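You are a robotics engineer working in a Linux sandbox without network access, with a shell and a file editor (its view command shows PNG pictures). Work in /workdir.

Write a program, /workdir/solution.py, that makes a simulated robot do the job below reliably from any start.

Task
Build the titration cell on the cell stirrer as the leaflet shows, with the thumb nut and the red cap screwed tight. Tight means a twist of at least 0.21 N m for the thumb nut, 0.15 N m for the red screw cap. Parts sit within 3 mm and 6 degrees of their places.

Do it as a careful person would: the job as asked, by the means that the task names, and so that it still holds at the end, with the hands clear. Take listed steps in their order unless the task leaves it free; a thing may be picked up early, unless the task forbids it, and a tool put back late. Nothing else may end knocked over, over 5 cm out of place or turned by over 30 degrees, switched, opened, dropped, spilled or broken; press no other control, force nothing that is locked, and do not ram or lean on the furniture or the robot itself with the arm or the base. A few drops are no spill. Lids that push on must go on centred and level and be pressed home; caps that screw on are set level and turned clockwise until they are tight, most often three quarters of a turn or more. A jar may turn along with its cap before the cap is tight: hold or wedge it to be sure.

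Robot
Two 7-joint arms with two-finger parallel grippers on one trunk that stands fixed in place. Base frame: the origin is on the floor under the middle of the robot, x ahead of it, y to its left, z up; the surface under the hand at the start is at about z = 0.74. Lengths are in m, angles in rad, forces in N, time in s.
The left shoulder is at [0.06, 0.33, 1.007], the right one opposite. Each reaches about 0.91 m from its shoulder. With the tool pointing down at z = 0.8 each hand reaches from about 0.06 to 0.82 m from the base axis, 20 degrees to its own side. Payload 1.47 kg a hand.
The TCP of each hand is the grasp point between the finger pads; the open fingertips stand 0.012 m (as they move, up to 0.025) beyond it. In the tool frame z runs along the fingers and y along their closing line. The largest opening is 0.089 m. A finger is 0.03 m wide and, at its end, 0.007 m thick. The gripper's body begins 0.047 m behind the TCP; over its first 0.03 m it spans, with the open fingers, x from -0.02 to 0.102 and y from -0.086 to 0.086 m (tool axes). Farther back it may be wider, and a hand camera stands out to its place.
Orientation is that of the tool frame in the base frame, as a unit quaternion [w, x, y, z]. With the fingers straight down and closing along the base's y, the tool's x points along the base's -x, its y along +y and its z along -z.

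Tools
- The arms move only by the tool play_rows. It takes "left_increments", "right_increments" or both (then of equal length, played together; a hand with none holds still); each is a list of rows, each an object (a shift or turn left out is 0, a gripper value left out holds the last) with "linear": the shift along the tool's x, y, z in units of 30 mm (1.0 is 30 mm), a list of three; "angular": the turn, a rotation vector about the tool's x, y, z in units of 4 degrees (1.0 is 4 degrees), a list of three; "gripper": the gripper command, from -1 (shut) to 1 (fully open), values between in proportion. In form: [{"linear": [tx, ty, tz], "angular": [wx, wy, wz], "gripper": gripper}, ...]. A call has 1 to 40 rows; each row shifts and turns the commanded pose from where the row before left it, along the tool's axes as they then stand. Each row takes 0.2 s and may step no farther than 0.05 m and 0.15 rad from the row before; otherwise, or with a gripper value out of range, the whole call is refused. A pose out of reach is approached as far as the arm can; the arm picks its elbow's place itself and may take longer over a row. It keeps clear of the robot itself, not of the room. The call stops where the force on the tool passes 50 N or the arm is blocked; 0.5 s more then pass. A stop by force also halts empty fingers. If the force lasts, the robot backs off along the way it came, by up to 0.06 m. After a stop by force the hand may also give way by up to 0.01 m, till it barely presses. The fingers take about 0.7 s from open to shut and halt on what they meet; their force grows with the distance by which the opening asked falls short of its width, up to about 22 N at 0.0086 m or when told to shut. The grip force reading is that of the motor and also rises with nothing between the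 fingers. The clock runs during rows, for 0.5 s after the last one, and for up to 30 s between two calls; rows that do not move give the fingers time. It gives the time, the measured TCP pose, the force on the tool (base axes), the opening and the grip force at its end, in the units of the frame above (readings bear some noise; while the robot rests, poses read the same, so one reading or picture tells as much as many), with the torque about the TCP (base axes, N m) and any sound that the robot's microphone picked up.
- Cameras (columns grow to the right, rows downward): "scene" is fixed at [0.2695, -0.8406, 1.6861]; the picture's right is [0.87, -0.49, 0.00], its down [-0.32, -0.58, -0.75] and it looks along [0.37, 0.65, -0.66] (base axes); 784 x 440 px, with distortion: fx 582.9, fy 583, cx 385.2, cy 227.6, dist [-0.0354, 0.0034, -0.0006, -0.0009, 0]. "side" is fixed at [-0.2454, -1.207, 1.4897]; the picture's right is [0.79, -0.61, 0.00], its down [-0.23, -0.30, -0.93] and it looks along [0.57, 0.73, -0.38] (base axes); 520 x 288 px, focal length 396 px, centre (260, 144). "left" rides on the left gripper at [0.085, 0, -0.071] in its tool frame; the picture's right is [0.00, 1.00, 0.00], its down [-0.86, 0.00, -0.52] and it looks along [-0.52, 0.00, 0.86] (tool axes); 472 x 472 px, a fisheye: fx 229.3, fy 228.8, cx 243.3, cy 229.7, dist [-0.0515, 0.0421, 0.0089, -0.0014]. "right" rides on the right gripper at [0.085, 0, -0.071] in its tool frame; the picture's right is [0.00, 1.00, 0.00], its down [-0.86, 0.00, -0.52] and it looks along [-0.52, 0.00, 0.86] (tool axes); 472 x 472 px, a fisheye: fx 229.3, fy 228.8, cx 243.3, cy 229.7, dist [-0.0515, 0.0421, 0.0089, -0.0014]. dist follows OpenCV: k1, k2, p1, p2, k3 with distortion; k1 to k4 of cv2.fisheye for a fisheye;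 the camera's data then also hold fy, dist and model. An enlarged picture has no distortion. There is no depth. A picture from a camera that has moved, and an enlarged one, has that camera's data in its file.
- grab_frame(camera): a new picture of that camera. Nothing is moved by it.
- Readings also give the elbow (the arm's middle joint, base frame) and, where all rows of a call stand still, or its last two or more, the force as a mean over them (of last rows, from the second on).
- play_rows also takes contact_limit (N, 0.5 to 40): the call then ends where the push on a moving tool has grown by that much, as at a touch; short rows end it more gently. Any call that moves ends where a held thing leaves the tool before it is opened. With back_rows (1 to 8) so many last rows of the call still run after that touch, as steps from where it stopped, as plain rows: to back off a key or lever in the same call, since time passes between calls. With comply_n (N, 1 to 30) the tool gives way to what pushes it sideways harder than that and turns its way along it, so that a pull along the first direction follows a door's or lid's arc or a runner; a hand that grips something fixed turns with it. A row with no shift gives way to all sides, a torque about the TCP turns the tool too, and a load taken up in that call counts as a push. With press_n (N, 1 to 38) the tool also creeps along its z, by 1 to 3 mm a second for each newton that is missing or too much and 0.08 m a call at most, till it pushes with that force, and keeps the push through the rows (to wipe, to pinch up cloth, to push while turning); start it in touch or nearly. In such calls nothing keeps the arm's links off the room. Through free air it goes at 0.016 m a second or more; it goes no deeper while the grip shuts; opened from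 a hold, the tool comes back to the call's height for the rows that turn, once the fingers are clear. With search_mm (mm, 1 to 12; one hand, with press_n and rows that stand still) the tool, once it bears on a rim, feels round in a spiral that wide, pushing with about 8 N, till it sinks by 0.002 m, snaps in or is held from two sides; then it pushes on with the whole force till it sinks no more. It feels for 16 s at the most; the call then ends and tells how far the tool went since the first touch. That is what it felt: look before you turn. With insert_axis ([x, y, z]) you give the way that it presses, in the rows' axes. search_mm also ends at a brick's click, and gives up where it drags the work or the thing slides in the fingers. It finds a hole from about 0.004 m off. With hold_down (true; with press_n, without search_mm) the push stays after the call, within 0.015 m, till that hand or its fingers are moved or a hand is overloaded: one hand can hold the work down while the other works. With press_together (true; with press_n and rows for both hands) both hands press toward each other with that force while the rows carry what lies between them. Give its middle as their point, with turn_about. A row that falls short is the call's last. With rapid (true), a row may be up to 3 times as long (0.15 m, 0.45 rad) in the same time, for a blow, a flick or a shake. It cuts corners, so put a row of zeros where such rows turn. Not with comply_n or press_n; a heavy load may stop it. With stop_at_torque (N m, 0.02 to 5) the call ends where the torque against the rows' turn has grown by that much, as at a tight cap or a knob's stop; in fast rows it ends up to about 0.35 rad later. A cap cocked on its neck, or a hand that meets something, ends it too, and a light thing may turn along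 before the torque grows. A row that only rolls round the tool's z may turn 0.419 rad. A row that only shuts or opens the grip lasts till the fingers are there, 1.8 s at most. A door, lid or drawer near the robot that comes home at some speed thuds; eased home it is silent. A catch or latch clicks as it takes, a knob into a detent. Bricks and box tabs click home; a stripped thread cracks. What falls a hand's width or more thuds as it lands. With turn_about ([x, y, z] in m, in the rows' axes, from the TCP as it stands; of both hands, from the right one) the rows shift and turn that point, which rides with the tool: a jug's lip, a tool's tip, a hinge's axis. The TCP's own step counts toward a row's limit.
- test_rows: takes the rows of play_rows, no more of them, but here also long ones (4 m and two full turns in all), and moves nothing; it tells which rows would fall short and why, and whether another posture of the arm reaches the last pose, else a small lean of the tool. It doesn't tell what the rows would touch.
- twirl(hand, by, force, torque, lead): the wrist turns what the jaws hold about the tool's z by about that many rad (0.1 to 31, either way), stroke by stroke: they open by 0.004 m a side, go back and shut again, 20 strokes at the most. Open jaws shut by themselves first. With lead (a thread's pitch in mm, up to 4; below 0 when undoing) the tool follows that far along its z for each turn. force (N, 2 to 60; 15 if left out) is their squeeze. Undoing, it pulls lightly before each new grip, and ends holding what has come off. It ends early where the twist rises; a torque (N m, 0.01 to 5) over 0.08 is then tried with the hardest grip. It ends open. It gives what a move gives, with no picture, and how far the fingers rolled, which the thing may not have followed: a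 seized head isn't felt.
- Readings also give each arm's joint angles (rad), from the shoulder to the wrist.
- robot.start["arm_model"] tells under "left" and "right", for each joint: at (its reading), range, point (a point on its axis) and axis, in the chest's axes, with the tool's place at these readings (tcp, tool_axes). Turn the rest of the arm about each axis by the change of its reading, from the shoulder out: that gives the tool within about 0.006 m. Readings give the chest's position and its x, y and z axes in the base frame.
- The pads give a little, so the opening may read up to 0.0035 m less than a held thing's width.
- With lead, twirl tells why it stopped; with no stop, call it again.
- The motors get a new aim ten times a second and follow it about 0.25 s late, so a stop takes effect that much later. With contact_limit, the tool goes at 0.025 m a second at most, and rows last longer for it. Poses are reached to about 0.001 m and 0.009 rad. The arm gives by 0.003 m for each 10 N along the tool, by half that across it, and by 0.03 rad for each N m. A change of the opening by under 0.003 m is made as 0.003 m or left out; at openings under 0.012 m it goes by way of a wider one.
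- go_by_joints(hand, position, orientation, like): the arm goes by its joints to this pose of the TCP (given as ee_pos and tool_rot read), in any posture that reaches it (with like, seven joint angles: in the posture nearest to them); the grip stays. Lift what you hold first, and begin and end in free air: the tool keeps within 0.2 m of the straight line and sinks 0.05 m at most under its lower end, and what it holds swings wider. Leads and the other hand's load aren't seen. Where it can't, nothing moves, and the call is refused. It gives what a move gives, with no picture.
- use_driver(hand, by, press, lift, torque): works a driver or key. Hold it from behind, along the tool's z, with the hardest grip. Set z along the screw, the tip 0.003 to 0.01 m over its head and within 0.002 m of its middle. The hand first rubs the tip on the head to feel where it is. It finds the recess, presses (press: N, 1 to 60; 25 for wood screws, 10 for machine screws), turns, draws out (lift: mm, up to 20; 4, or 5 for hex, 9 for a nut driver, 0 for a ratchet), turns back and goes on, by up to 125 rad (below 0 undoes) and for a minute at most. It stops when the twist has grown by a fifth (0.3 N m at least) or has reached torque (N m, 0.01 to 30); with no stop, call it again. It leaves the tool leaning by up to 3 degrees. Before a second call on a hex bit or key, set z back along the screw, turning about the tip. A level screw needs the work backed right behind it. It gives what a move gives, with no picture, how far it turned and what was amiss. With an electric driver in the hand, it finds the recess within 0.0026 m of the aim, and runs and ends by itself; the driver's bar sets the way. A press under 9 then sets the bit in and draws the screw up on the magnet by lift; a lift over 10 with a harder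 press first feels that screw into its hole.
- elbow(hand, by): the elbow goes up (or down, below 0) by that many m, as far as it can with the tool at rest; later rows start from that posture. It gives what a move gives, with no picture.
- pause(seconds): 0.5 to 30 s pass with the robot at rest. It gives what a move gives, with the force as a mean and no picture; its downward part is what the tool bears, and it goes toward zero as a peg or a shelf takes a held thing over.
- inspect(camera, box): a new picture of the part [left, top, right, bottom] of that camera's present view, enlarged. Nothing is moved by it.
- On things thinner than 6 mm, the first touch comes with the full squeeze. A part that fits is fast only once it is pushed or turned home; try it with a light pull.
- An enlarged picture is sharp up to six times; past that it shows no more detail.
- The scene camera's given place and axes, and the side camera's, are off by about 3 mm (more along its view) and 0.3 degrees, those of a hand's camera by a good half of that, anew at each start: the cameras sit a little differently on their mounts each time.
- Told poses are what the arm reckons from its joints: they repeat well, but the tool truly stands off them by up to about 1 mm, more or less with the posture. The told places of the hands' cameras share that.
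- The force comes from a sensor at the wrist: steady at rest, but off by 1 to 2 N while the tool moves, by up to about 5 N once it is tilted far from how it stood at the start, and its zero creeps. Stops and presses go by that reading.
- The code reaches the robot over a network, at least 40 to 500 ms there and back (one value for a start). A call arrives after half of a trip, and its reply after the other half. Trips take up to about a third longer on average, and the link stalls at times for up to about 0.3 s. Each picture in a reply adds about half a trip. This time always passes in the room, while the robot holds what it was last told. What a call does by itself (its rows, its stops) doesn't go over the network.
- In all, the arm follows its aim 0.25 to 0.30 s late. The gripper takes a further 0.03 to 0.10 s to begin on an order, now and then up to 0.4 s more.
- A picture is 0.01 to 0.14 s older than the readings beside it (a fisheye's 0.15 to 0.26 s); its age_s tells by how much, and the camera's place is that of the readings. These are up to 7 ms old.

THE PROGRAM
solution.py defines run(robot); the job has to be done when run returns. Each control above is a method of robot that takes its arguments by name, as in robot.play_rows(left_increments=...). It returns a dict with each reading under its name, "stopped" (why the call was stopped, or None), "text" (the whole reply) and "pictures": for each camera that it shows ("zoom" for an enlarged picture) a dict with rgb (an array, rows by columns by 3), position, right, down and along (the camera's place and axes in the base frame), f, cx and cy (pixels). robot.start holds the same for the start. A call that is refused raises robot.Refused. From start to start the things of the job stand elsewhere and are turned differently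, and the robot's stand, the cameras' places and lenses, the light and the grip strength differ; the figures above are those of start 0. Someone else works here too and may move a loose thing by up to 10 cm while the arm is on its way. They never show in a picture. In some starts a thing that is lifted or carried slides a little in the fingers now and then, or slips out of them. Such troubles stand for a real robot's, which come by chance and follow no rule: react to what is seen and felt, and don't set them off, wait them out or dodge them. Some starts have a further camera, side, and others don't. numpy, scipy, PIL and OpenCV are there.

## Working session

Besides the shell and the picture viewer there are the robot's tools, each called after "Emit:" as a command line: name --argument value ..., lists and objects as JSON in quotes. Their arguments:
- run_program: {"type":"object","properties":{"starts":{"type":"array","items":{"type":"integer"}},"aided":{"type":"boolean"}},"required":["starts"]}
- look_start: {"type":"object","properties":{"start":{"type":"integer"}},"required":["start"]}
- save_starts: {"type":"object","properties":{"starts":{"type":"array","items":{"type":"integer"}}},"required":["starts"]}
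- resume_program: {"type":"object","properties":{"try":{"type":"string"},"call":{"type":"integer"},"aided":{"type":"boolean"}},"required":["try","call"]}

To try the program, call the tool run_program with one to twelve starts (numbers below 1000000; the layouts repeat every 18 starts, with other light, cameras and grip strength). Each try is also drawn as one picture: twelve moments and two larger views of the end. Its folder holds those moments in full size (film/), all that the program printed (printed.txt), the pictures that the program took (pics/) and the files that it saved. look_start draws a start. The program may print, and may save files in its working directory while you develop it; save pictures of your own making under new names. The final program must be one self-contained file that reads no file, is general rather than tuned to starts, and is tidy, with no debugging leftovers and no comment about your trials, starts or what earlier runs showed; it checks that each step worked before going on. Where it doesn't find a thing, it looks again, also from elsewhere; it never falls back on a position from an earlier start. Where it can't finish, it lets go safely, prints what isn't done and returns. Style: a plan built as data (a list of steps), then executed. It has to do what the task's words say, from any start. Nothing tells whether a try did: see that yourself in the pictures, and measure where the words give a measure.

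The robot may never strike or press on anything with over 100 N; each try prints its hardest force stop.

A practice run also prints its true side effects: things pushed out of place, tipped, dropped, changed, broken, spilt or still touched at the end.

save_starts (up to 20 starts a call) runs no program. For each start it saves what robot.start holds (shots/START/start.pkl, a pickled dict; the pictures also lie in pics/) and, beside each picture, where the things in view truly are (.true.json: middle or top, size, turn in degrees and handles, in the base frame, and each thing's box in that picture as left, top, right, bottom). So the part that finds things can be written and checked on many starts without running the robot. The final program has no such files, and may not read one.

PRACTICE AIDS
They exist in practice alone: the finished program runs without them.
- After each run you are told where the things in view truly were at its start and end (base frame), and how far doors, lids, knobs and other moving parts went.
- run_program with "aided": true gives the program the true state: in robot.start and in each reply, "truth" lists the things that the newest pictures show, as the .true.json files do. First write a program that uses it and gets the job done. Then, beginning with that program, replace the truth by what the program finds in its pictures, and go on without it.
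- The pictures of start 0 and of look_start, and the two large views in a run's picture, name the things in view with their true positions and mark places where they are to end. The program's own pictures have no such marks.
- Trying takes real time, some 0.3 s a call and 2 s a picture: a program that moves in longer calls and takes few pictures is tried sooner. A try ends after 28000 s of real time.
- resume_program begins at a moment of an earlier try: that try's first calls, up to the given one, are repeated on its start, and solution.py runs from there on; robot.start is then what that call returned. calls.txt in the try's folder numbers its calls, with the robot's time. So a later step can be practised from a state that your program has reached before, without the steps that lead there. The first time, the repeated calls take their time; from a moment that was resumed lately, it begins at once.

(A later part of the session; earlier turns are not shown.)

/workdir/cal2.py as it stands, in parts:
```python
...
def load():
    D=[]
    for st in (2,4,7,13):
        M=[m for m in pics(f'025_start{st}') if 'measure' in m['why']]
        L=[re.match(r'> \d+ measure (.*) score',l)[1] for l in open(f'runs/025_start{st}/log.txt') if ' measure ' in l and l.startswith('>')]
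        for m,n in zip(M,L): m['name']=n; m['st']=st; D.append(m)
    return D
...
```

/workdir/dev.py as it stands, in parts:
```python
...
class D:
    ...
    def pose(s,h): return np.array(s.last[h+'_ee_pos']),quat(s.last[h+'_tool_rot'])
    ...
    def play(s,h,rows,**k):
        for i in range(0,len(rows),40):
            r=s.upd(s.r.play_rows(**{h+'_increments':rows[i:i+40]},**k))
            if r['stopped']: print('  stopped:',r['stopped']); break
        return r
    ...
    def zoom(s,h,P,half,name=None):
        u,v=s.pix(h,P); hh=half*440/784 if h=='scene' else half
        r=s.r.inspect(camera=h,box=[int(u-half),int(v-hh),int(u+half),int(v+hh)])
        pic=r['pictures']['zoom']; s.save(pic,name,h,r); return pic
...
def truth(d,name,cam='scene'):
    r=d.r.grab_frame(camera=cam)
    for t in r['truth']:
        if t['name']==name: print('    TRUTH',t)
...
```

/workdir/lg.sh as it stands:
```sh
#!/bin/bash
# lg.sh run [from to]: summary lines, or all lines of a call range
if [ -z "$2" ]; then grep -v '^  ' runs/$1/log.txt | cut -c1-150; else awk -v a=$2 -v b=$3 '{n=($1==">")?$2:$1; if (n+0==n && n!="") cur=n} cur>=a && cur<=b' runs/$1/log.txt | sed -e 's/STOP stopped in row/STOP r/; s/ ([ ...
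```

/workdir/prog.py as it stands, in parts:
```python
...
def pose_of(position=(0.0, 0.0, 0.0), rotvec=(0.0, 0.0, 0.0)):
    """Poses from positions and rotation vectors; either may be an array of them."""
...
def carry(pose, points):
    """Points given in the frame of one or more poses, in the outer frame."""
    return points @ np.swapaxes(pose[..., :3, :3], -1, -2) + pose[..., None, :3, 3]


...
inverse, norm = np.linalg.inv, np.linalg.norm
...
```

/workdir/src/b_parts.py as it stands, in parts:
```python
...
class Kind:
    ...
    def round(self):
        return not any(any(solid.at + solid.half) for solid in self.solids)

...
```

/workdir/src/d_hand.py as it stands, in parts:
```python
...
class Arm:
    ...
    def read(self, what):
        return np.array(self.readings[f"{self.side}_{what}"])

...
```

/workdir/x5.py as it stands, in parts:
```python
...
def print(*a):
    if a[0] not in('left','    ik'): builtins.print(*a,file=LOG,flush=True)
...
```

```bash
cd /workdir
./lg.sh 026_start2 122 128 150; ./lg.sh 026_start2 135 157 150;  ./lg.sh 026_start2 466 479 150; python - <<'EOF'
exec(open('rv.py').read())
o=[]
for s in range(36):
    d=pickle.load(open(f'shots/{s}/start.pkl','rb'))
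    for h in('left','right'):
        T=pose_of(d[h+'_ee_pos'],Rotation.from_quat(np.roll(d[h+'_tool_rot'],-1)).as_rotvec()); p=d['pictures'][h]
        o.append([*(carry(inverse(T),p['position'][None])[0]*1e3),*(p['along']@T[:3,:3]),*(p['right']@T[:3,:3])])
o=np.array(o); print(o.mean(0).round(4),o.std(0).round(4),np.ptp(o,axis=0).round(4),sep='\n')
EOF
```

```text
> 122 measure lid score 0.58/0.70 moved [-1.6, 0.1] head -6 err [0.5, 1.9, 0.0] tilt 0 yaw -0.1 
  123 t181 l play1  p[618.1, 186.4, 884.8] d[0.3, 0.3, -0.2] F[0.0, -0.1, 0.0] T[0.02, -0.02, 0.01] w28.5/0  
  124 t184 l play16 {'conta': 6.0} p[617.8, 186.0, 804.8] d[-0.0, -0.1, -0.2] F[0.1, -0.2, 0.1] T[0.03, 0.01, -0.01] w28.5/0  
  125 t186 l play7 {'conta': 6.0} p[618.0, 186.1, 786.8] d[0.2, 0.0, -0.2] F[0.2, -0.2, 0.0] T[0.03, 0.03, 0.01] w28.5/0  
  126 t188 l play1 {'grip': 0.0} p[618.0, 186.1, 786.9] d[0.2, 0.0, -0.1] F[0.0, -0.2, 0.1] T[0.03, 0.0, 0.0] w0.0/21  
!! TROUBLE 126 the fingers did not close on the lid
  127 t188 l play1 {'grip': 5.0} p[618.0, 186.1, 786.9] d[0.0, 0.0, 0.0] F[0.1, -0.1, 0.0] T[0.01, 0.01, 0.0] w4.0/0  
  128 t190 l play6  p[618.0, 186.0, 827.5] d[0.0, -0.1, 0.6] F[0.0, 0.1, -0.3] T[-0.03, 0.0, 0.0] w4.0/0  
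> 128 RECOVERED
== fit the lid call 128
> plan lid left cost 0.3 lean 0 head 70 p[0.0, -27.0, 47.0] -> lean 0 head 70 p[0.0, -27.0, 47.0] cpu 1.5
> 135 measure lid score 0.57/0.68 moved [-1.8, -1.0] head -9 err [0.5, 1.7, 0.0] tilt 0 yaw -0.5 
  136 t203 l play1  p[605.5, 136.5, 884.8] d[0.2, 0.2, -0.2] F[-0.1, -0.1, 0.2] T[0.01, -0.02, 0.0] w28.0/0  
  137 t207 l play16 {'conta': 6.0} p[605.4, 136.2, 804.7] d[0.1, -0.1, -0.3] F[0.0, -0.3, 0.2] T[0.03, -0.01, 0.0] w28.0/0  
  138 t209 l play7 {'conta': 6.0} p[605.7, 136.1, 786.9] d[0.4, -0.2, -0.1] F[0.0, -0.1, 0.1] T[0.01, -0.01, 0.0] w28.0/0  
  139 t210 l play1 {'grip': 0.0} p[605.7, 136.1, 787.1] d[0.4, -0.2, 0.1] F[0.3, -0.3, 0.6] T[0.03, -0.02, -0.03] w16.8/28  
  140 t211 l play3  p[604.6, 136.1, 806.8] d[-0.7, -0.2, -0.2] F[-0.4, -0.4, -0.9] T[0.05, -0.03, 0.0] w16.8/28  
  141 t212 l go_b  p[603.9, 136.1, 866.4] d F[0.3, -0.4, -1.1] T[0.06, 0.06, -0.01] w16.8/28  
  142 t214 l go_b  p[524.1, 95.2, 1100.0] d F[0.1, -0.2, -0.9] T[0.04, 0.05, 0.01] w16.8/28  
  143 t215 l paus  p[524.5, 95.4, 1099.9] d[-0.1, 0.3, -0.1] F[0.1, 0.0, -0.6] T[0.0, 0.05, 0.0] w16.8/28  
> 144 measure stirrer score 0.37/0.48 moved [0.6, -0.7] head -36 err [2.4, 2.5, -0.0] tilt 0 yaw -0.2 | hold err [0.7, 0.6, -0.1] tilt 0 yaw -0.8
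> 145 hold lid err [0.7, 0.6, -0.1] tilt 0 yaw -0.8 head -36 w 16.8
  146 t216 l go_b  p[556.4, 34.8, 979.3] d F[0.0, 0.1, -0.8] T[-0.01, 0.04, 0.01] w16.8/28  
  147 t219 l play9 {'conta': 5.0} p[556.6, 34.4, 945.0] d[0.1, -0.4, 7.9] F[-0.2, 0.0, 0.1] T[0.02, -0.07, 0.02] w16.8/28 STOP r 9 touch
  148 t224 l play8 {'press': 8, 'searc': 4} p[556.7, 34.6, 929.8] d[0.1, 0.2, -15.2] F[-0.3, -0.2, 0.6] T[0.01, -0.04, 0.0] w16.8/28 STOP r 8 (left ha
  149 t225 l play4 {'conta': 5.0} p[557.1, 34.7, 929.6] d[0.4, 0.1, 10.5] F[-0.5, 0.1, 1.8] T[0.04, -0.08, 0.02] w16.8/28 STOP r 3 touch
  150 t226 l play1  p[556.7, 34.5, 930.2] d[-0.4, -0.2, -0.6] F[-0.3, -0.3, 0.4] T[0.04, 0.01, 0.0] w16.8/28  
  151 t226 l play1  p[556.9, 34.5, 930.3] d[-0.2, -0.2, -1.0] F[-0.1, -0.5, -0.2] T[0.04, 0.03, 0.0] w16.8/28  
> 151 lower short 7.5
!! TROUBLE 151 the lid does not go in
  152 t228 l play5  p[556.9, 34.3, 965.5] d[0.0, -0.2, 0.2] F[-0.1, 0.1, -0.6] T[0.0, 0.02, 0.0] w16.8/29  
  153 t229 l go_b  p[605.3, 135.8, 956.8] d F[-0.4, 0.3, -0.8] T[-0.03, -0.03, 0.0] w16.8/28  
  154 t231 l go_b  p[605.7, 136.1, 806.8] d F[-0.1, -0.3, -0.9] T[0.02, 0.01, 0.01] w16.8/28  
  155 t233 l play8 {'conta': 5.0} p[606.1, 136.3, 790.5] d[0.4, 0.2, 6.4] F[-0.4, 0.0, 0.2] T[0.03, 0.02, -0.01] w16.8/28 STOP r 8 touch
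> 155 lower short 3.4
  156 t234 l play1 {'grip': 23.0} p[606.2, 136.2, 790.5] d[0.1, -0.1, 0.0] F[-0.2, -0.1, 0.3] T[0.02, -0.03, 0.0] w23.2/0  
  157 t236 l play7  p[605.8, 136.4, 846.1] d[-0.3, 0.1, 0.6] F[-0.3, 0.0, 0.0] T[-0.01, -0.05, 0.0] w23.2/0  
> 157 RECOVERED
== fit the lid call 157
> plan lid left cost 0.5 lean 0 head 70 p[0.0, -27.0, 47.0] -> lean 0 head 70 p[0.0, -27.0, 47.0] cpu 1.6
> 466 measure septum score 0.73/0.73 moved [1.3, 0.2] head 10 err [-1.2, 0.6, 0.0] tilt 0 
  467 t699 r play1  p[633.8, -288.8, 886.3] d[-0.8, -0.1, 0.0] F[0.4, 0.1, 0.6] T[-0.03, 0.08, 0.0] w27.2/0  
  468 t703 r play14 {'conta': 6.0} p[635.6, -289.0, 818.6] d[1.0, -0.3, -0.9] F[0.0, 0.4, 0.5] T[-0.07, 0.03, -0.01] w27.2/0  
  469 t705 r play7 {'conta': 6.0} p[635.4, -288.5, 800.6] d[0.8, 0.2, -0.9] F[0.1, 0.1, 0.6] T[-0.03, 0.04, 0.0] w27.2/0  
  470 t706 r play1 {'grip': 0.0} p[635.3, -288.5, 800.6] d[0.7, 0.2, -0.9] F[0.3, 0.2, 0.5] T[-0.03, 0.06, 0.0] w16.8/28  
  471 t708 r play4  p[634.9, -288.4, 826.0] d[0.3, 0.3, -0.5] F[0.3, 0.0, 0.7] T[0.0, 0.07, -0.01] w16.8/28  
  472 t709 r go_b  p[634.9, -288.3, 856.0] d F[0.1, 0.4, 0.5] T[-0.07, 0.03, -0.01] w16.8/28  
  473 t711 r go_b  p[554.4, 32.7, 969.8] d F[0.2, -0.1, 0.4] T[0.0, 0.05, 0.0] w16.8/28  
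  474 t712 r paus  p[554.2, 32.8, 969.9] d[0.6, -1.8, -0.6] F[0.3, 0.0, 0.5] T[-0.02, 0.05, 0.0] w16.8/28  
> 475 measure lid score 0.57/0.67 moved [-0.9, 0.0] head 33 err [-0.5, 0.3, -0.0] tilt 0 yaw -0.5 | hold err [-0.5, -0.3, 0.3] tilt 7
> 476 hold septum err [-0.5, -0.3, 0.3] tilt 7 head 33 w 16.8
  477 t714 r go_b  p[553.4, 34.9, 969.6] d F[0.1, 0.3, 0.5] T[-0.05, 0.02, 0.0] w16.8/28  
  478 t715 r play3 {'conta': 5.0} p[553.3, 35.2, 957.2] d[0.1, 0.3, -0.4] F[0.4, -0.2, 0.6] T[0.02, 0.07, 0.02] w16.8/28  
  479 t717 r play7 {'conta': 5.0} p[553.8, 34.5, 942.2] d[0.6, -0.4, 2.6] F[0.1, 0.0, 1.5] T[-0.04, 0.02, 0.0] w16.8/28 STOP r 7 touch
> 479 lower short -0.4
[ 8.5037e+01  1.9700e-01 -7.1101e+01 -5.1690e-01  1.0000e-04  8.5600e-01
  1.0000e-04  1.0000e+00 -1.0000e-04]
[9.668e-01 8.529e-01 4.182e-01 1.100e-03 1.000e-03 7.000e-04 1.200e-03
 0.000e+00 9.000e-04]
[3.7000e+00 3.5588e+00 1.4644e+00 5.0000e-03 4.8000e-03 3.0000e-03
 7.0000e-03 0.0000e+00 4.5000e-03]
```

```bash
cd /workdir; sed -n 143,150p runs/026_start2/calls.txt | cut -c1-150; cat > x7.py <<'EOF'
def run(robot):
    d=D(robot); h='left'
    def tr(tag):
        r=robot.grab_frame(camera='scene'); t=[t for t in r['truth'] if t['name']=='cell lid'][0]
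        print(tag,'tool',np.round(d.pose(h)[0]*1e3,1),'F',d.last[h+'_wrist_force'],'w',d.last[h+'_width'],'lid',t['centre'],t['foot_top_z'],'tilt',t['tilt'],t['yaw'])
    tr('start')
    for k in range(7):
        r=d.play(h,[{'linear':[0,0,0.1]}]*3,contact_limit=5); tr('down')
        if k==3: d.zoom('scene',[0.6,0.02,0.89],40)
    d.zoom('scene',[0.6,0.02,0.89],40)
EOF
cat dev.py x7.py > solution.py
```

```text
143 214.6 s pause
144 214.7 s inspect
145 214.9 s inspect
146 216.3 s go_by_joints
147 218.7 s play_rows
148 223.5 s play_rows
149 224.8 s play_rows
150 225.7 s play_rows
```

Emit:
resume_program --try "026_start2" --call 146 --aided true

```text
start 2: the program crashed; ended at 222 s after 9 calls; force stops 0; side effects: kc lid is still touched; picture: runs/027_start2/film.png
truly, at the start (base frame, m): cell stirrer middle [0.597, 0.02, 0.831], turned -106.0 degrees; glass cell body middle [0.441, 0.115, 0.79], turned 175.0 degrees; stirring disc middle [0.523, -0.131, 0.745], turned -29.0 degrees; cell lid middle [0.661, 0.195, 0.76], turned -76.0 degrees; rubber septum middle [0.638, -0.289, 0.774], turned -77.0 degrees; wide joint sleeve middle [0.61, -0.172, 0.772], turned -77.0 degrees; narrow joint sleeve middle [0.619, -0.211, 0.772], turned -77.0 degrees; narrow joint sleeve middle [0.629, -0.25, 0.772], turned -77.0 degrees; generator electrode middle [0.678, -0.12, 0.785], turned 57.0 degrees; orange drying tube middle [0.67, -0.199, 0.793], turned -77.0 degrees; black indicator electrode middle [0.679, -0.238, 0.796], turned -77.0 degrees; gas inlet tube middle [0.688, -0.277, 0.794], turned -77.0 degrees; thumb nut middle [0.547, -0.188, 0.748], turned -61.0 degrees; red screw cap middle [0.382, -0.087, 0.751], turned -180.0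 degrees; electrode holder middle [0.649, -0.225, 0.757], turned -77.0 degrees; turntable knob middle [0.5, -0.495, 0.748], turned 90.0 degrees
truly, at the end (base frame, m): cell stirrer middle [0.597, 0.02, 0.831], turned -106.0 degrees; glass cell body middle [0.581, 0.026, 0.832], turned 179.0 degrees; stirring disc middle [0.581, 0.027, 0.791], turned -2.0 degrees; cell lid middle [0.599, 0.023, 0.926], turned -104.0 degrees; rubber septum middle [0.638, -0.289, 0.774], turned -77.0 degrees; wide joint sleeve middle [0.61, -0.172, 0.772], turned -77.0 degrees; narrow joint sleeve middle [0.619, -0.211, 0.772], turned -77.0 degrees; narrow joint sleeve middle [0.629, -0.25, 0.772], turned -77.0 degrees; generator electrode middle [0.678, -0.12, 0.785], turned 57.0 degrees; orange drying tube middle [0.67, -0.199, 0.793], turned -77.0 degrees; black indicator electrode middle [0.679, -0.238, 0.796], turned -77.0 degrees; gas inlet tube middle [0.688, -0.277, 0.794], turned -77.0 degrees; thumb nut middle [0.547, -0.188, 0.748], turned -61.0 degrees; red screw cap middle [0.382, -0.087, 0.751], turned -180.0 degrees; cell leaflet middle [0.864, -0.037, 0.873], turned -94.0 degrees; electrode holder middle [0.649, -0.225, 0.757], turned -77.0 degrees
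start tool [556.3  34.8 979.3] F [0.0, 0.1, -0.8] w 0.0168 lid [0.599, 0.022, 0.953] [0.932, 0.973] tilt 0 -106.0
down tool [556.5  34.4 971. ] F [-0.2, -0.1, -0.6] w 0.0168 lid [0.599, 0.022, 0.944] [0.924, 0.965] tilt 0 -106.0
down tool [556.3  34.5 962.2] F [0.0, 0.0, -0.6] w 0.0168 lid [0.599, 0.022, 0.935] [0.915, 0.956] tilt 0 -106.0
down tool [556.3  34.3 954.1] F [-0.6, -0.3, 1.7] w 0.0168 lid [0.599, 0.023, 0.931] [0.905, 0.957] tilt 5 -105.0
down tool [556.2  34.5 945. ] F [-0.9, 0.0, 2.3] w 0.0168 lid [0.599, 0.023, 0.926] [0.892, 0.96] tilt 11 -104.0
Traceback (most recent call last):
  File "solution.py", line 151, in run
    if k==3: d.zoom('scene',[0.6,0.02,0.89],40)
             ~~~~~~^^^^^^^^^^^^^^^^^^^^^^^^^^^^
  File "solution.py", line 63, in zoom
    u,v=s.pix(h,P); hh=half*440/784 if h=='scene' else half
        ~~~~~^^^^^
  File "solution.py", line 57, in pix
    c=s.r.start['pictures'][h]; v=np.array([c['right'],c['down'],c['along']])@(np.array(P)-c['position'])
      ~~~~~~~~~~~~~~~~~~~~~^^^
KeyError: 'scene'
```

```bash
cd /workdir; ls; wc -l src/*; cat src/a_base.py src/b_parts.py
```

```text
cal1.py
cal2.py
col.py
dev.py
e1.py
e10.py
e11.py
e2.py
e3.py
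e4.py
e5.py
e6.py
e7.py
e8.py
e9.py
ed.py
fing.py
fing2.py
fit2.py
fitlid.py
harness.py
lay.py
lg.sh
mk.sh
mo.py
mont.py
ortho.py
pics
pk.py
prog.py
runs
rv.py
shots
solution.py
src
start0
summ.py
t.py
t1.py
t2.py
t3.py
t4.py
t5.py
t6.py
t7.py
tp.py
tv.py
v
x1.py
x2.py
x3.py
x4.py
x5.py
x6.py
x7.py
   66 src/a_base.py
  143 src/b_parts.py
  116 src/c_vision.py
  232 src/d_hand.py
  193 src/e_room.py
  226 src/f_job.py
  247 src/g_steps.py
 1223 total
"""Builds the titration cell on its stirrer, as the leaflet shows.

Shapes are given in mm in a thing's own frame; all else is in m and rad. A pose is a 4 x 4 matrix in the base frame.
"""
import itertools
from dataclasses import dataclass
from functools import cache, cached_property

import cv2
import numpy as np
from scipy.spatial.transform import Rotation

MM = 1e-3
UP = np.array([0.0, 0.0, 1.0])
TABLE = 0.74
BENCH = np.array([[0.28, -0.46], [0.92, 0.47]])     # the part of the table where the kit may stand
LEFT_WALL, FRONT_WALL = 0.49, 0.99


class Trouble(Exception):
    """Something did not go as it should have."""


# ---------------------------------------------------------------- poses

def pose_of(position=(0.0, 0.0, 0.0), rotvec=(0.0, 0.0, 0.0)):
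    """Poses from positions and rotation vectors; either may be an array of them."""
    position, rotvec = np.broadcast_arrays(np.asarray(position, float), np.asarray(rotvec, float))
    pose = np.tile(np.eye(4), position.shape[:-1] + (1, 1))
    pose[..., :3, :3] = Rotation.from_rotvec(rotvec.reshape(-1, 3).copy()).as_matrix().reshape(rotvec.shape + (3,))
    pose[..., :3, 3] = position
    return pose


def spin(angle):
    """Turns about the z axis."""
    return pose_of(rotvec=np.multiply.outer(angle, UP))


def lift(height):
    """Shifts along the z axis."""
    return pose_of(np.multiply.outer(height, UP))


def attitude(heading, lean):
    """The tool with its camera toward `heading` and its fingers leaning that way from straight down."""
    return spin(heading) @ np.diag([1.0, -1.0, -1.0, 1.0]) @ pose_of(rotvec=np.multiply.outer(lean, [0, 1, 0]))


def carry(pose, points):
    """Points given in the frame of one or more poses, in the outer frame."""
    return points @ np.swapaxes(pose[..., :3, :3], -1, -2) + pose[..., None, :3, 3]


def rotvec_of(pose):
    return Rotation.from_matrix(pose[..., :3, :3]).as_rotvec()


def lattice(low, high, spacing=np.inf):
    """Points that fill the box between two corners; only its corners if no spacing is given."""
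    counts = np.maximum(2, np.ceil(np.abs(np.subtract(high, low)) / spacing) + 1).astype(int)
    axes = [np.unique(np.linspace(a, b, n)) for a, b, n in zip(low, high, counts)]
    return np.stack(np.meshgrid(*axes, indexing="ij"), -1).reshape(-1, len(axes))


inverse, norm = np.linalg.inv, np.linalg.norm


# ---------------------------------------------------------------- the kit

FAR = 0.025     # a gap of this size is as good as any


@dataclass(frozen=True)
class Solid:
    """An upright prism whose outline is a circle or, with `half`, a rounded rectangle."""
    radius: float
    bottom: float
    top: float
    shade: str = ""             # how it stands out in a picture, if it is looked for
    at: tuple = (0, 0)
    half: tuple = (0, 0)
    wall: float = np.inf        # its thickness, if it is a tube
    hole: bool = False

    def outline(self, count):
        """Points round the outline, and the normals there that lead out of the material."""
        angle = (np.arange(count) + 0.5) * 2 * np.pi / count
        ray = np.stack([np.cos(angle), np.sin(angle)], 1)
        if any(self.half):
            ray *= np.add(self.half, self.radius) / np.abs(ray).max(1, keepdims=True)
        core = np.clip(ray, np.negative(self.half), self.half)
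        normal = (ray - core) / norm(ray - core, axis=1, keepdims=True)
        return (self.at + core + self.radius * normal) * MM, -normal if self.hole else normal

    def probes(self, eyes, scale, count):
        """For each eye, points just inside and just outside of the edge that it shows against its background."""
        point, normal = self.outline(count)
        sight = eyes[:, None, :2] - point
        facing = np.clip(4 * (sight * normal).sum(2) / np.hypot(sight[..., 0], sight[..., 1]), -1, 1)
        height = MM * (self.top + self.bottom - facing * (self.top - self.bottom))[..., None] / 2 * UP
        return [np.c_[point + step * normal, np.zeros(count)] + height
                for step in (-min(scale, self.wall * MM / 2), scale)]

    def hull(self, levels=2):
        """Points on its side."""
        return np.concatenate([np.c_[self.outline(16)[0], np.full(16, z * MM)]
                               for z in np.linspace(self.bottom, self.top, levels)])

    def gap(self, points, upward):
        """Distance of points from it, with the room under it filled in; gaps over it count `upward` times."""
        x, y, z = points.T / MM
        beside = np.hypot(np.maximum(np.abs(x - self.at[0]) - self.half[0], 0),
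                          np.maximum(np.abs(y - self.at[1]) - self.half[1], 0)) - self.radius
        beside = np.maximum(beside, -beside - self.wall)
        over = upward * np.maximum(z - self.top, min(self.bottom, 0) - z)
        return MM * np.where((beside > 0) & (over > 0), np.hypot(beside, over), np.maximum(beside, over))


@dataclass(frozen=True)
class Grip:
    """The round band by which a part is held: its width, and the heights between which the fingers may lie."""
    width: float
    floor: float
    top: float
    at: tuple = (0, 0)


@dataclass(frozen=True)
class Kind:
    solids: tuple
    grip: Grip = None
    grain: float = 3.0          # the spacing at which a search cannot miss it

    @cached_property
    def body(self):
        return [solid for solid in self.solids if not solid.hole]

    @cached_property
    def edges(self):
        return [solid for solid in self.solids if solid.shade]

    @cached_property
    def points(self):
        return np.concatenate([solid.hull(4) for solid in self.body])

    @cached_property
    def rim(self):
        """Points on the upper edges by which it is known."""
        return np.concatenate([solid.hull()[16::2] for solid in self.edges])

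    @cached_property
    def height(self):
        return self.points[:, 2].max()

    @cached_property
    def extent(self):
        return norm(self.points[:, :2], axis=1).max()

    @cached_property
    def round(self):
        return not any(any(solid.at + solid.half) for solid in self.solids)

    def gap(self, pose, points, upward=1.0):
        """Distance of points from such a thing, where that is small enough to matter."""
        local = carry(inverse(pose).astype(np.float32), points)
        near = (np.abs(local[:, 0]) < self.extent + FAR) & (np.abs(local[:, 1]) < self.extent + FAR)
        near &= local[:, 2] < self.height + FAR
        gaps = np.full(len(points), FAR, np.float32)
        gaps[near] = np.min([solid.gap(local[near], upward) for solid in self.body], 0)
        return gaps


def tube(radius, wall, bottom, top, shade):
    return Solid(radius, bottom, top, shade, wall=wall), Solid(radius - wall, bottom, top, shade, wall=wall, hole=True)


POST, NECK, WIDE_PORT, LEFT_PORT, RIGHT_PORT = (0, 68), (0, -27), (0, 20.7), (-25.3, -2.1), (25.3, -2.1)
NARROW_SLEEVE = Kind((Solid(6.6, 0, 12), Solid(9.5, 12, 21, "grey")), Grip(19, 13.2, 21))
KINDS = {
    "stirrer": Kind((*tube(29.2, 5.3, 42, 58, "dark"), Solid(3, 42, 42, "pale", (0, 18), (51, 71)),
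                     Solid(3, 0, 40, "", (0, 18), (52, 72)), Solid(7, 42, 141, at=POST), Solid(4, 141, 181, at=POST))),
    "rack": Kind((Solid(2, 0, 34, "wood", half=(80, 44)),), grain=10),
    "leaflet": Kind((Solid(1, 0, 0, "paper", half=(209, 152)), Solid(15, -200, 15, half=(209, 152))), grain=20),
    "glass": Kind((Solid(22.5, 0, 30, wall=3), Solid(38, 40, 100, wall=3), *tube(38.1, 3.3, 100, 100, "rim")),
                  Grip(76, 72, 100)),
    "disc": Kind((Solid(8, 0, 11), Solid(9.6, 1.7, 10.3, "yellow")), Grip(20, 3, 11), grain=4),
    "lid": Kind((Solid(43.2, 1.5, 18.7, "blue"), Solid(11.2, 15, 34.1, "blue", POST), Solid(9, 19, 41, at=NECK),
                 Solid(2, 10, 19, at=(0, 52), half=(12, 10)), Solid(11.2, 17.5, 20.5, "blue", WIDE_PORT, hole=True),
                 *(Solid(7.1, 17.5, 20.5, "blue", port, hole=True) for port in (LEFT_PORT, RIGHT_PORT))),
                Grip(18, 22, 41, NECK), grain=6),
    "thumb nut": Kind((Solid(9, 0, 4), Solid(13.9, 4, 15.5, "dark")), Grip(28, 2.5, 16), grain=4),
    "septum": Kind((Solid(4.5, 0, 7), Solid(8.6, 7.5, 14.8, "grey")), Grip(17, 8.2, 15)),
    "red cap": Kind((Solid(13.4, 0.5, 19, "red"), Solid(12, 19, 22)), Grip(27, 5, 20), grain=4),
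    "left sleeve": NARROW_SLEEVE,
    "right sleeve": NARROW_SLEEVE,
    "wide sleeve": Kind((Solid(10.6, 0, 12), Solid(13.5, 12, 21, "grey")), Grip(27, 13.2, 21)),
    "black electrode": Kind((Solid(4.5, 0, 64), Solid(7.6, 65, 94, "dark"), Solid(5, 96, 103, "yellow")),
                            Grip(15, 74, 95)),
    "gas tube": Kind((Solid(4.5, 0, 64), Solid(7.4, 64.7, 89.3, "purple"), Solid(3.3, 90, 100)), Grip(15, 72, 90)),
    "generator": Kind((Solid(8.5, 0, 64), Solid(11.8, 64.6, 90, "green")), Grip(24, 72, 90), grain=4),
    "drying tube": Kind((Solid(5.3, 0, 12), Solid(11, 12, 52), Solid(8.5, 52, 62, "pale")), Grip(22, 30, 52)),
}
LOOSE = ("stirrer", "rack", "leaflet", "glass", "disc", "lid", "thumb nut", "red cap", "generator")
RACKED = {"wide sleeve": (-60, -26, 22), "left sleeve": (-20, -26, 22), "right sleeve": (20, -26, 22),
          "septum": (60, -26, 27), "drying tube": (-20, 26, 22), "black electrode": (20, 26, 4),
          "gas tube": (60, 26, 4)}
RACK_TOP, HALF_TURNS = 34 * MM, spin(np.array([0, np.pi]))
LEAFLET_STANCE = pose_of((0, 0, 0.1325), (np.radians(60), 0, 0))
```

```bash
cd /workdir; cat src/c_vision.py src/d_hand.py
```

```text
# ---------------------------------------------------------------- seeing

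HUES = {"blue": (-0.35, 0.51), "red": (1.0, -0.04), "yellow": (0.15, -0.8), "green": (-0.5, -0.26),
        "purple": (0.3, 0.42), "wood": (0.11, -0.26)}       # log red over green, log blue over green


class View:
    """An enlarged picture from a hand's camera. `screens` are point sets whose hulls hide what lies behind them."""

    def __init__(self, picture, error, screens, white=None):
        axes = np.array([picture[key] for key in ("right", "down", "along")]) @ pose_of(rotvec=-error[3:])[:3, :3]
        self.eye, self.focal = picture["position"] + error[:3], picture["f"]
        lens = np.array([[self.focal, 0, picture["cx"]], [0, self.focal, picture["cy"]], [0, 0, 1]]) @ axes
        self.lens = np.c_[lens, -lens @ self.eye]
        self.open = np.ones(picture["rgb"].shape[:2], np.float32)
        for points in screens:
            pixels = carry(self.lens, points)
            pixels = pixels[pixels[:, 2] > 0.005]
            if len(pixels):
                hull = cv2.convexHull((pixels[:, :2] / pixels[:, 2:]).astype(np.int32))
                cv2.fillConvexPoly(self.open, hull, 0)
        log = np.log(cv2.GaussianBlur(picture["rgb"].astype(np.float32), (0, 0), 0.8) + 6)
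        self.white = np.median(log[:len(log) * 2 // 3], (0, 1)) if white is None else white
        red, green, blue = np.moveaxis(log - self.white, 2, 0)
        self.tint, self.light = (red - green) + 1j * (blue - green), (red + green + blue) / 3
        self.shades = {}

    def shade(self, name, blur):
        """A picture in which what is `name` stands about 1 over its surroundings."""
        if (name, blur) not in self.shades:
            if name in HUES:
                match = self.tint / complex(*HUES[name])
                image = np.clip(match.real - np.abs(match.imag), 0, 1.3)
            elif name == "rim":
                image = 3 * self.light + 8 * self.tint.real - 28 * self.tint.imag
            elif name == "paper":
                ink = np.clip((cv2.blur(self.light, (7, 7)) - self.light - 0.05) / 0.02, 0, 3)
                cream = -cv2.blur(self.tint.imag, (7, 7)) / 0.1
                image = (ink + np.clip(cream, -0.5, 1)) * (cream < 2)
            else:
                by_light, by_tint = {"dark": (-1.5, -2.0), "pale": (4.0, -3.0), "grey": (0.0, -4.0)}[name]
                image = by_light * self.light + by_tint * np.abs(self.tint)
            self.shades[name, blur] = cv2.GaussianBlur(image.astype(np.float32), (0, 0), blur)
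        return self.shades[name, blur]

    def sample(self, image, poses, points):
        """An image's values at points (one set for each pose), and whether these are in plain view."""
        u, v, depth = np.moveaxis(carry((self.lens @ poses).astype(np.float32), points.astype(np.float32)), 2, 0)
        u, v = u / np.maximum(depth, 1e-3), v / np.maximum(depth, 1e-3)
        return cv2.remap(image, u, v, cv2.INTER_LINEAR), cv2.remap(self.open, u, v, cv2.INTER_NEAREST)


def likeness(views, edges, poses, scale, count=32):
    """How well the pictures show these edges for each pose, from -1 to 1, judged `scale` to either side of them."""
    total, seen = np.zeros(len(poses)), np.zeros(len(poses))
    for view in views:
        pixels = carry(view.lens, poses[:, :3, 3])
        inside = np.abs(pixels[:, :2] / pixels[:, 2:] - len(view.open) / 2).max(1) < 1.5 * len(view.open)
        chosen = np.flatnonzero(inside & (pixels[:, 2] > 0))
        for some in np.array_split(chosen, len(chosen) // 20000 + 1) if len(chosen) else ():
            blur = max(0.5, round(0.8 * scale * view.focal / np.median(pixels[chosen, 2])) / 2)
            eye = np.einsum("nji,nj->ni", poses[some, :3, :3], view.eye - poses[some, :3, 3])
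            for edge in edges:
                (inner, inner_seen), (outer, outer_seen) = (view.sample(view.shade(edge.shade, blur), poses[some], points)
                                                            for points in edge.probes(eye, scale, count))
                total[some] += (np.tanh(1.5 * (inner - outer)) * inner_seen * outer_seen).sum(1)
                seen[some] += (inner_seen * outer_seen).sum(1)
    return 1.4 * total / (seen + 0.4 * count * len(edges))


def nudged(pose, steps):
    """The pose shifted by steps[:, :3] and turned about its own origin by steps[:, 3:], along the base's axes."""
    poses = pose_of(rotvec=steps[:, 3:]) @ pose
    poses[:, :3, 3] = pose[:3, 3] + steps[:, :3]
    return poses


def ways_on_table(kind):
    return np.eye(6)[:2] if kind.round else np.eye(6)[[0, 1, 5]] / [[1], [1], [kind.extent]]


def refine(views, edges, pose, ways, scales):
    """Climbs from a pose to the one that the pictures show best; gives it with its likeness."""
    steps = np.array(list(itertools.product((0, -1, 1), repeat=len(ways)))) @ ways
    for scale in scales:
        for stride in (scale / 2, scale / 5, scale / 12):
            for _ in range(6):
                poses = nudged(pose, steps * stride)
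                scores = likeness(views, edges, poses, scale)
                pose = poses[scores.argmax()]
                if scores.argmax() == 0:
                    break
    return pose, scores.max()


def search(views, kind, stance, area):
    """The best pose for a thing that stands like `stance` somewhere in an area, with its likeness."""
    grain, edges = kind.grain * MM, kind.edges
    yaws = np.zeros(1) if kind.round else np.arange(-np.pi, np.pi, min(grain / kind.extent * 1.5, 0.2))
    centred = [solid for solid in edges if not any(solid.at + solid.half)]
    places = lattice(*area, grain)
    poses = np.repeat((spin(np.zeros(1) if centred else yaws[yaws < 0]) @ stance)[:, None], len(places), 1)
    poses[..., :2, 3] = places
    scores = np.array([likeness(views, centred or edges, turned, grain, 16 if centred else 32) for turned in poses])
    scores, found = scores.max(0), []
    for _ in range(6):
        if np.isfinite(scores.max()):
            place = places[scores.argmax()]
            scores[norm(places - place, axis=1) < 3 * grain] = -np.inf
            turned = spin(yaws) @ stance
            turned[:, :2, 3] = place
            best = turned[likeness(views, edges, turned, grain).argmax()]
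            found.append(refine(views, edges, best, ways_on_table(kind), (grain, grain / 2)))
    return max(found, key=lambda pair: pair[1])


# ---------------------------------------------------------------- hands and arms

CAMERA = np.array([85.0, 0.0, -71.0]) * MM
CAMERA_AXES = np.array([[0.0, 1.0, 0.0], [-0.857, 0.0, -0.516], [-0.516, 0.0, 0.857]])
FULL_OPENING = 0.089
ELBOW_LIMIT = 0.356     # farther to the left, the elbow may meet the wall


def fingertip(opening):
    """How far the fingertips stand beyond the TCP."""
    return np.sqrt(0.055 ** 2 - (opening / 2 - 0.0095) ** 2) - 0.030


def finger_boxes(opening):
    """Plates, spines, knuckles and linkages of both fingers, as pairs of corners in the tool frame."""
    boxes = [[(-16, 0, -40), (16, 7, 0)], [(-8.3, 7, -40), (8.3, 13.5, -8)], [(-14, 2, -58), (14, 17, -39)]]
    boxes += [[(-14, 10 + 7 * k, -80), (14, 17 + 7 * k, -44 - 6.5 * k)] for k in (1, 2, 3, 4)]
    boxes = MM * np.array(boxes) + (0, opening / 2, fingertip(opening))
    return np.concatenate([boxes, boxes * (1, -1, 1)])


PALM, *BACK_OF_HAND = MM * np.array([[(-22, -51, -150), (38, 51, -47)], [(-58, -19, -125), (-33, 19, -82)],
                                     [(75, -16, -104), (115, 16, -66)], [(-50, -50, -290), (50, 50, -150)]])


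def hand_points(opening, spacing):
    """Points all over the hand and the wrist, in the tool frame."""
    fingers = [lattice(*box, spacing * (1 if box[1, 2] > 0 else 1.6)) for box in finger_boxes(opening)]
    return np.concatenate(fingers + [lattice(*box, spacing * 3.5) for box in (PALM, *BACK_OF_HAND)])


def camera_equations(tools, point):
    """Least squares for a camera's error, given looks at one point from several tool poses.

    Gives the normal matrix, and how the error would shift the point's apparent place from the mean, in each look.
    """
    rays, axes = (point - carry(tools, CAMERA[None])), np.swapaxes(tools[:, :3, :3], 1, 2)
    moves = np.concatenate([axes, np.cross(axes, rays)], 1)
    shifts = np.swapaxes(moves[..., 2:] * rays[..., :2] / rays[..., 2:] - moves[..., :2], 1, 2)
    shifts = (shifts - shifts.mean(0)).reshape(-1, 6)
    return shifts.T @ shifts + np.diag((0.2 * MM / np.repeat([2 * MM, 0.003], 3)) ** 2), shifts


class Kinematics:
    """Joint angles and poses of one arm. Postures are solved with the elbow upright, in the arm's own plane."""

    def __init__(self, model, chest):
        self.told = np.array(model["at"])
        self.points = np.array(model["point"]) + chest
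        self.axes = np.array(model["axis"]) / norm(model["axis"], axis=1, keepdims=True)
        self.tool = pose_of(np.add(model["tcp"], chest), Rotation.from_matrix(model["tool_axes"]).inv().as_rotvec())

    def forward(self, angles):
        """For rows of angles: the tool's poses, and a point on each joint's axis with that axis."""
        pose, points, axes = np.tile(np.eye(4), (len(angles), 1, 1)), [], []
        for point, axis, change in zip(self.points, self.axes, (angles - self.told).T):
            points.append(carry(pose, point[None])[:, 0])
            axes.append(pose[:, :3, :3] @ axis)
            pose = pose @ pose_of(point, np.outer(change, axis)) @ pose_of(-point)
        return pose @ self.tool, np.stack(points, 1), np.stack(axes, 1)

    def solve(self, poses):
        """Angles for poses, and how much each posture strains the arm (infinite if it is out of reach)."""
        shape, poses = poses.shape[:-2], poses.reshape(-1, 4, 4)
        wrist = poses[:, :3, 3] - 0.247 * poses[:, :3, 2] - self.points[0]
        angles = np.tile([0.0, 0.2, 0.0, 1.6, 0.0, 1.2, 0.0], (len(poses), 1))
        angles[:, 0] = np.arctan2(wrist[:, 1], wrist[:, 0]) * self.axes[0, 2]
        tool, _, axes = self.forward(angles)
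        wanted = inverse(tool) @ poses
        angles[:, 6] = np.arctan2(wanted[:, 1, 0], wanted[:, 0, 0]) * (axes[:, 6] * tool[:, :3, 2]).sum(1)
        for _ in range(14):
            tool, points, axes = self.forward(angles)
            error = np.c_[poses[:, :3, 3] - tool[:, :3, 3], 0.25 * rotvec_of(poses @ inverse(tool))]
            moves = np.concatenate([np.cross(axes, tool[:, None, :3, 3] - points), 0.25 * axes], 2)
            moves[:, 2] = 0
            step = (moves @ np.linalg.solve(np.swapaxes(moves, 1, 2) @ moves + 1e-4 * np.eye(6), error[..., None]))[..., 0]
            angles += step * 0.4 / np.abs(step).max(1, keepdims=True).clip(0.4)
        elbow, bend, roll = angles[:, 3], angles[:, 5], np.abs(angles[:, 6])
        # how near the arm is to each of its limits: 1 at the limit, 0 where it is at ease
        near = np.max([(0.8 - elbow) / 0.25, (elbow - 2.6) / 0.3, (0.4 - bend) / 0.25, (roll - 2.2) / 0.5,
                       (points[:, 3, 1] - ELBOW_LIMIT) / 0.012 + 1], 0).clip(0)
        strain = 3 * (1.1 - elbow).clip(0) + 0.1 * roll + 8 * near ** 2
        strain[(near > 1) | (norm(error, axis=1) > MM)] = np.inf
        return angles.reshape(shape + (7,)), strain.reshape(shape)


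@dataclass(frozen=True)
class Load:
    """A part in a hand, and where it was taken from."""
    name: str
    in_hand: np.ndarray     # its pose in the tool frame
    origin: np.ndarray
    support: str

    @property
    def kind(self):
        return KINDS[self.name]


class Arm:
    """The moves, the touch and the sight of one arm."""

    def __init__(self, robot, side, readings):
        self.robot, self.side, self.readings = robot, side, readings
        self.kinematics = Kinematics(robot.start["arm_model"][side], robot.start["chest position"])
        self.outward = 1 if side == "left" else -1
        self.home = pose_of((0.22, 0.33 * self.outward, 1.15)) @ attitude(0.0, 0.26)
        self.hub = pose_of((0.45, 0.28 * self.outward, 1.12)) @ attitude(0.0, 0.26)
        self.camera_error = np.zeros(6)             # shift and turn from its told pose, in the tool's axes
        self.white = None                           # the table's colour, as this camera shows it
        self.load = None                            # the part that it holds
        self.aim = self.pose                        # the commanded pose

    def read(self, what):
        return np.array(self.readings[f"{self.side}_{what}"])

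    @property
    def pose(self):
        return pose_of(self.read("ee_pos"), Rotation.from_quat(np.roll(self.read("tool_rot"), -1)).as_rotvec())

    @property
    def holds(self):
        return self.load is not None and self.read("width") / MM > self.load.kind.grip.width - 5

    def call(self, control, may_stop=False, **arguments):
        try:
            reply = getattr(self.robot, control)(**arguments)
        except self.robot.Refused as refusal:
            raise Trouble(f"the {self.side} arm refused a move: {refusal}") from refusal
        self.readings.update(reply)
        if reply["stopped"]:
            self.aim = self.pose
        if self.load and not self.holds:
            raise Trouble(f"the {self.load.name} slipped out of the fingers")
        if reply["stopped"] and not may_stop:
            raise Trouble(f"the {self.side} arm was stopped: {reply['stopped']}")
        return reply

    def play(self, rows, **options):
        """Plays rows; tells whether one of the options ended them early."""
        may_stop = bool(options.keys() - {"turn_about"})
        for first in range(0, len(rows), 40):
            arguments = {f"{self.side}_increments": rows[first:first + 40], **options}
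            if self.call("play_rows", may_stop, **arguments)["stopped"]:
                return True
        return False

    def follow(self, poses, **options):
        """Moves the tool through poses, one row for each."""
        steps, self.aim = inverse(np.r_[[self.aim], poses[:-1]]) @ poses, poses[-1]
        rows = [{"linear": (step[:3, 3] / 0.03).tolist(), "angular": (rotvec_of(step) / np.radians(4)).tolist()}
                for step in steps]
        return self.play(rows, **options)

    def glide(self, goal, stride=0.015, **options):
        """Moves the tool along a straight line."""
        shift, turn = (goal - self.aim)[:3, 3], rotvec_of(goal @ inverse(self.aim))
        count = int(max(norm(shift) / stride, norm(turn) / 0.12)) + 1
        return self.follow(nudged(self.aim, np.outer(np.arange(1, count + 1) / count, np.r_[shift, turn])), **options)

    def sink_to(self, height, force=5.0):
        """Lowers the TCP gently to a height or to a touch; gives how far short of the height it is."""
        far = lift(height - self.aim[2, 3]) @ self.aim
        if self.aim[2, 3] - height < 0.03 or not self.glide(lift(0.018) @ far, 0.005, contact_limit=force):
            self.glide(far, 0.003, contact_limit=force)
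        return self.pose[2, 3] - height

    def feel(self):
        """Feels round for the hole under the held part and lets the part sink into it."""
        self.play([{}] * 8, press_n=8, search_mm=4, insert_axis=(-self.aim[2, :3]).tolist())
        self.aim = self.pose

    def press_along(self, shift, force):
        """Presses down on what the held part touches and moves sideways meanwhile."""
        count = int(norm(shift) / MM) + 1
        rows = [{}] * 5 + [{"linear": (shift @ self.aim[:3, :3] / count / 0.03).tolist()}] * count + [{}] * 2
        self.play(rows, press_n=force, insert_axis=(-self.aim[2, :3]).tolist())
        self.aim = self.pose

    def ease(self, idle):
        """Rises until the tool no longer presses; `idle` is what it bears in free air."""
        for _ in range(5):
            push = self.read("wrist_force")[2] - idle
            if push > 1.2:
                self.glide(lift(0.45 * MM * push) @ self.aim)
        self.aim = self.pose

    def turn(self, pivot, angle, **options):
        """Turns the tool clockwise about the vertical through a point of the tool frame."""
        count = int(abs(angle) / 0.135) + 1
        row = {"angular": (-self.aim[2, :3] * angle / count / np.radians(4)).tolist()}
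        stopped = self.play([row] * count, turn_about=pivot.tolist(), **options)
        self.aim = self.pose
        return stopped

    def twist(self, pivot):
        """The torque that the tool feels about the vertical through a point of the tool frame."""
        return (self.read("wrist_torque") - np.cross(self.pose[:3, :3] @ pivot, self.read("wrist_force")))[2]

    def swing(self, pose, angles):
        quaternion = np.roll(Rotation.from_matrix(pose[:3, :3]).as_quat(), 1)
        self.call("go_by_joints", hand=self.side, position=pose[:3, 3].tolist(), orientation=quaternion.tolist(),
                  like=angles.tolist())
        self.aim = pose

    def open_to(self, opening):
        self.play([{"gripper": float(np.clip(2 * opening / FULL_OPENING - 1, -1, 1))}])

    def rest(self):
        self.call("pause", seconds=0.5)

    def screens(self):
        """Outlines of what the hand and its load hide from the camera."""
        boxes = [*finger_boxes(self.read("width")), PALM]
        hulls = [lattice(box.min(0) - MM, box.max(0) + MM) for box in boxes]
        if self.load:
            hulls += [carry(self.load.in_hand, solid.hull()) for solid in self.load.kind.body]
        return [carry(self.pose, hull) for hull in hulls]

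    def look(self, points, margin, screens=()):
        """An enlarged picture that takes in the points and a margin round them."""
        lens, tool = self.robot.start["pictures"][self.side], self.pose
        right, down, along = CAMERA_AXES @ (carry(inverse(tool), points) - CAMERA).T
        aside = np.hypot(right, down) + 1e-9
        pixels = np.c_[right, down] * (lens["f"] * np.arctan2(aside, along) / aside)[:, None] + (lens["cx"], lens["cy"])
        half = np.clip(np.ptp(pixels, axis=0).max() / 2 + lens["f"] * margin / np.hypot(aside, along).mean(), 40, 140)
        middle = np.clip((pixels.min(0) + pixels.max(0)) / 2, half, len(lens["rgb"]) - half)
        corner, size = (middle - half).astype(int), int(2 * half)
        picture = self.call("inspect", camera=self.side, box=np.r_[corner, corner + size].tolist())["pictures"]["zoom"]
        return View(picture, (self.camera_error.reshape(2, 3) @ tool[:3, :3].T).ravel(), screens, self.white)
```

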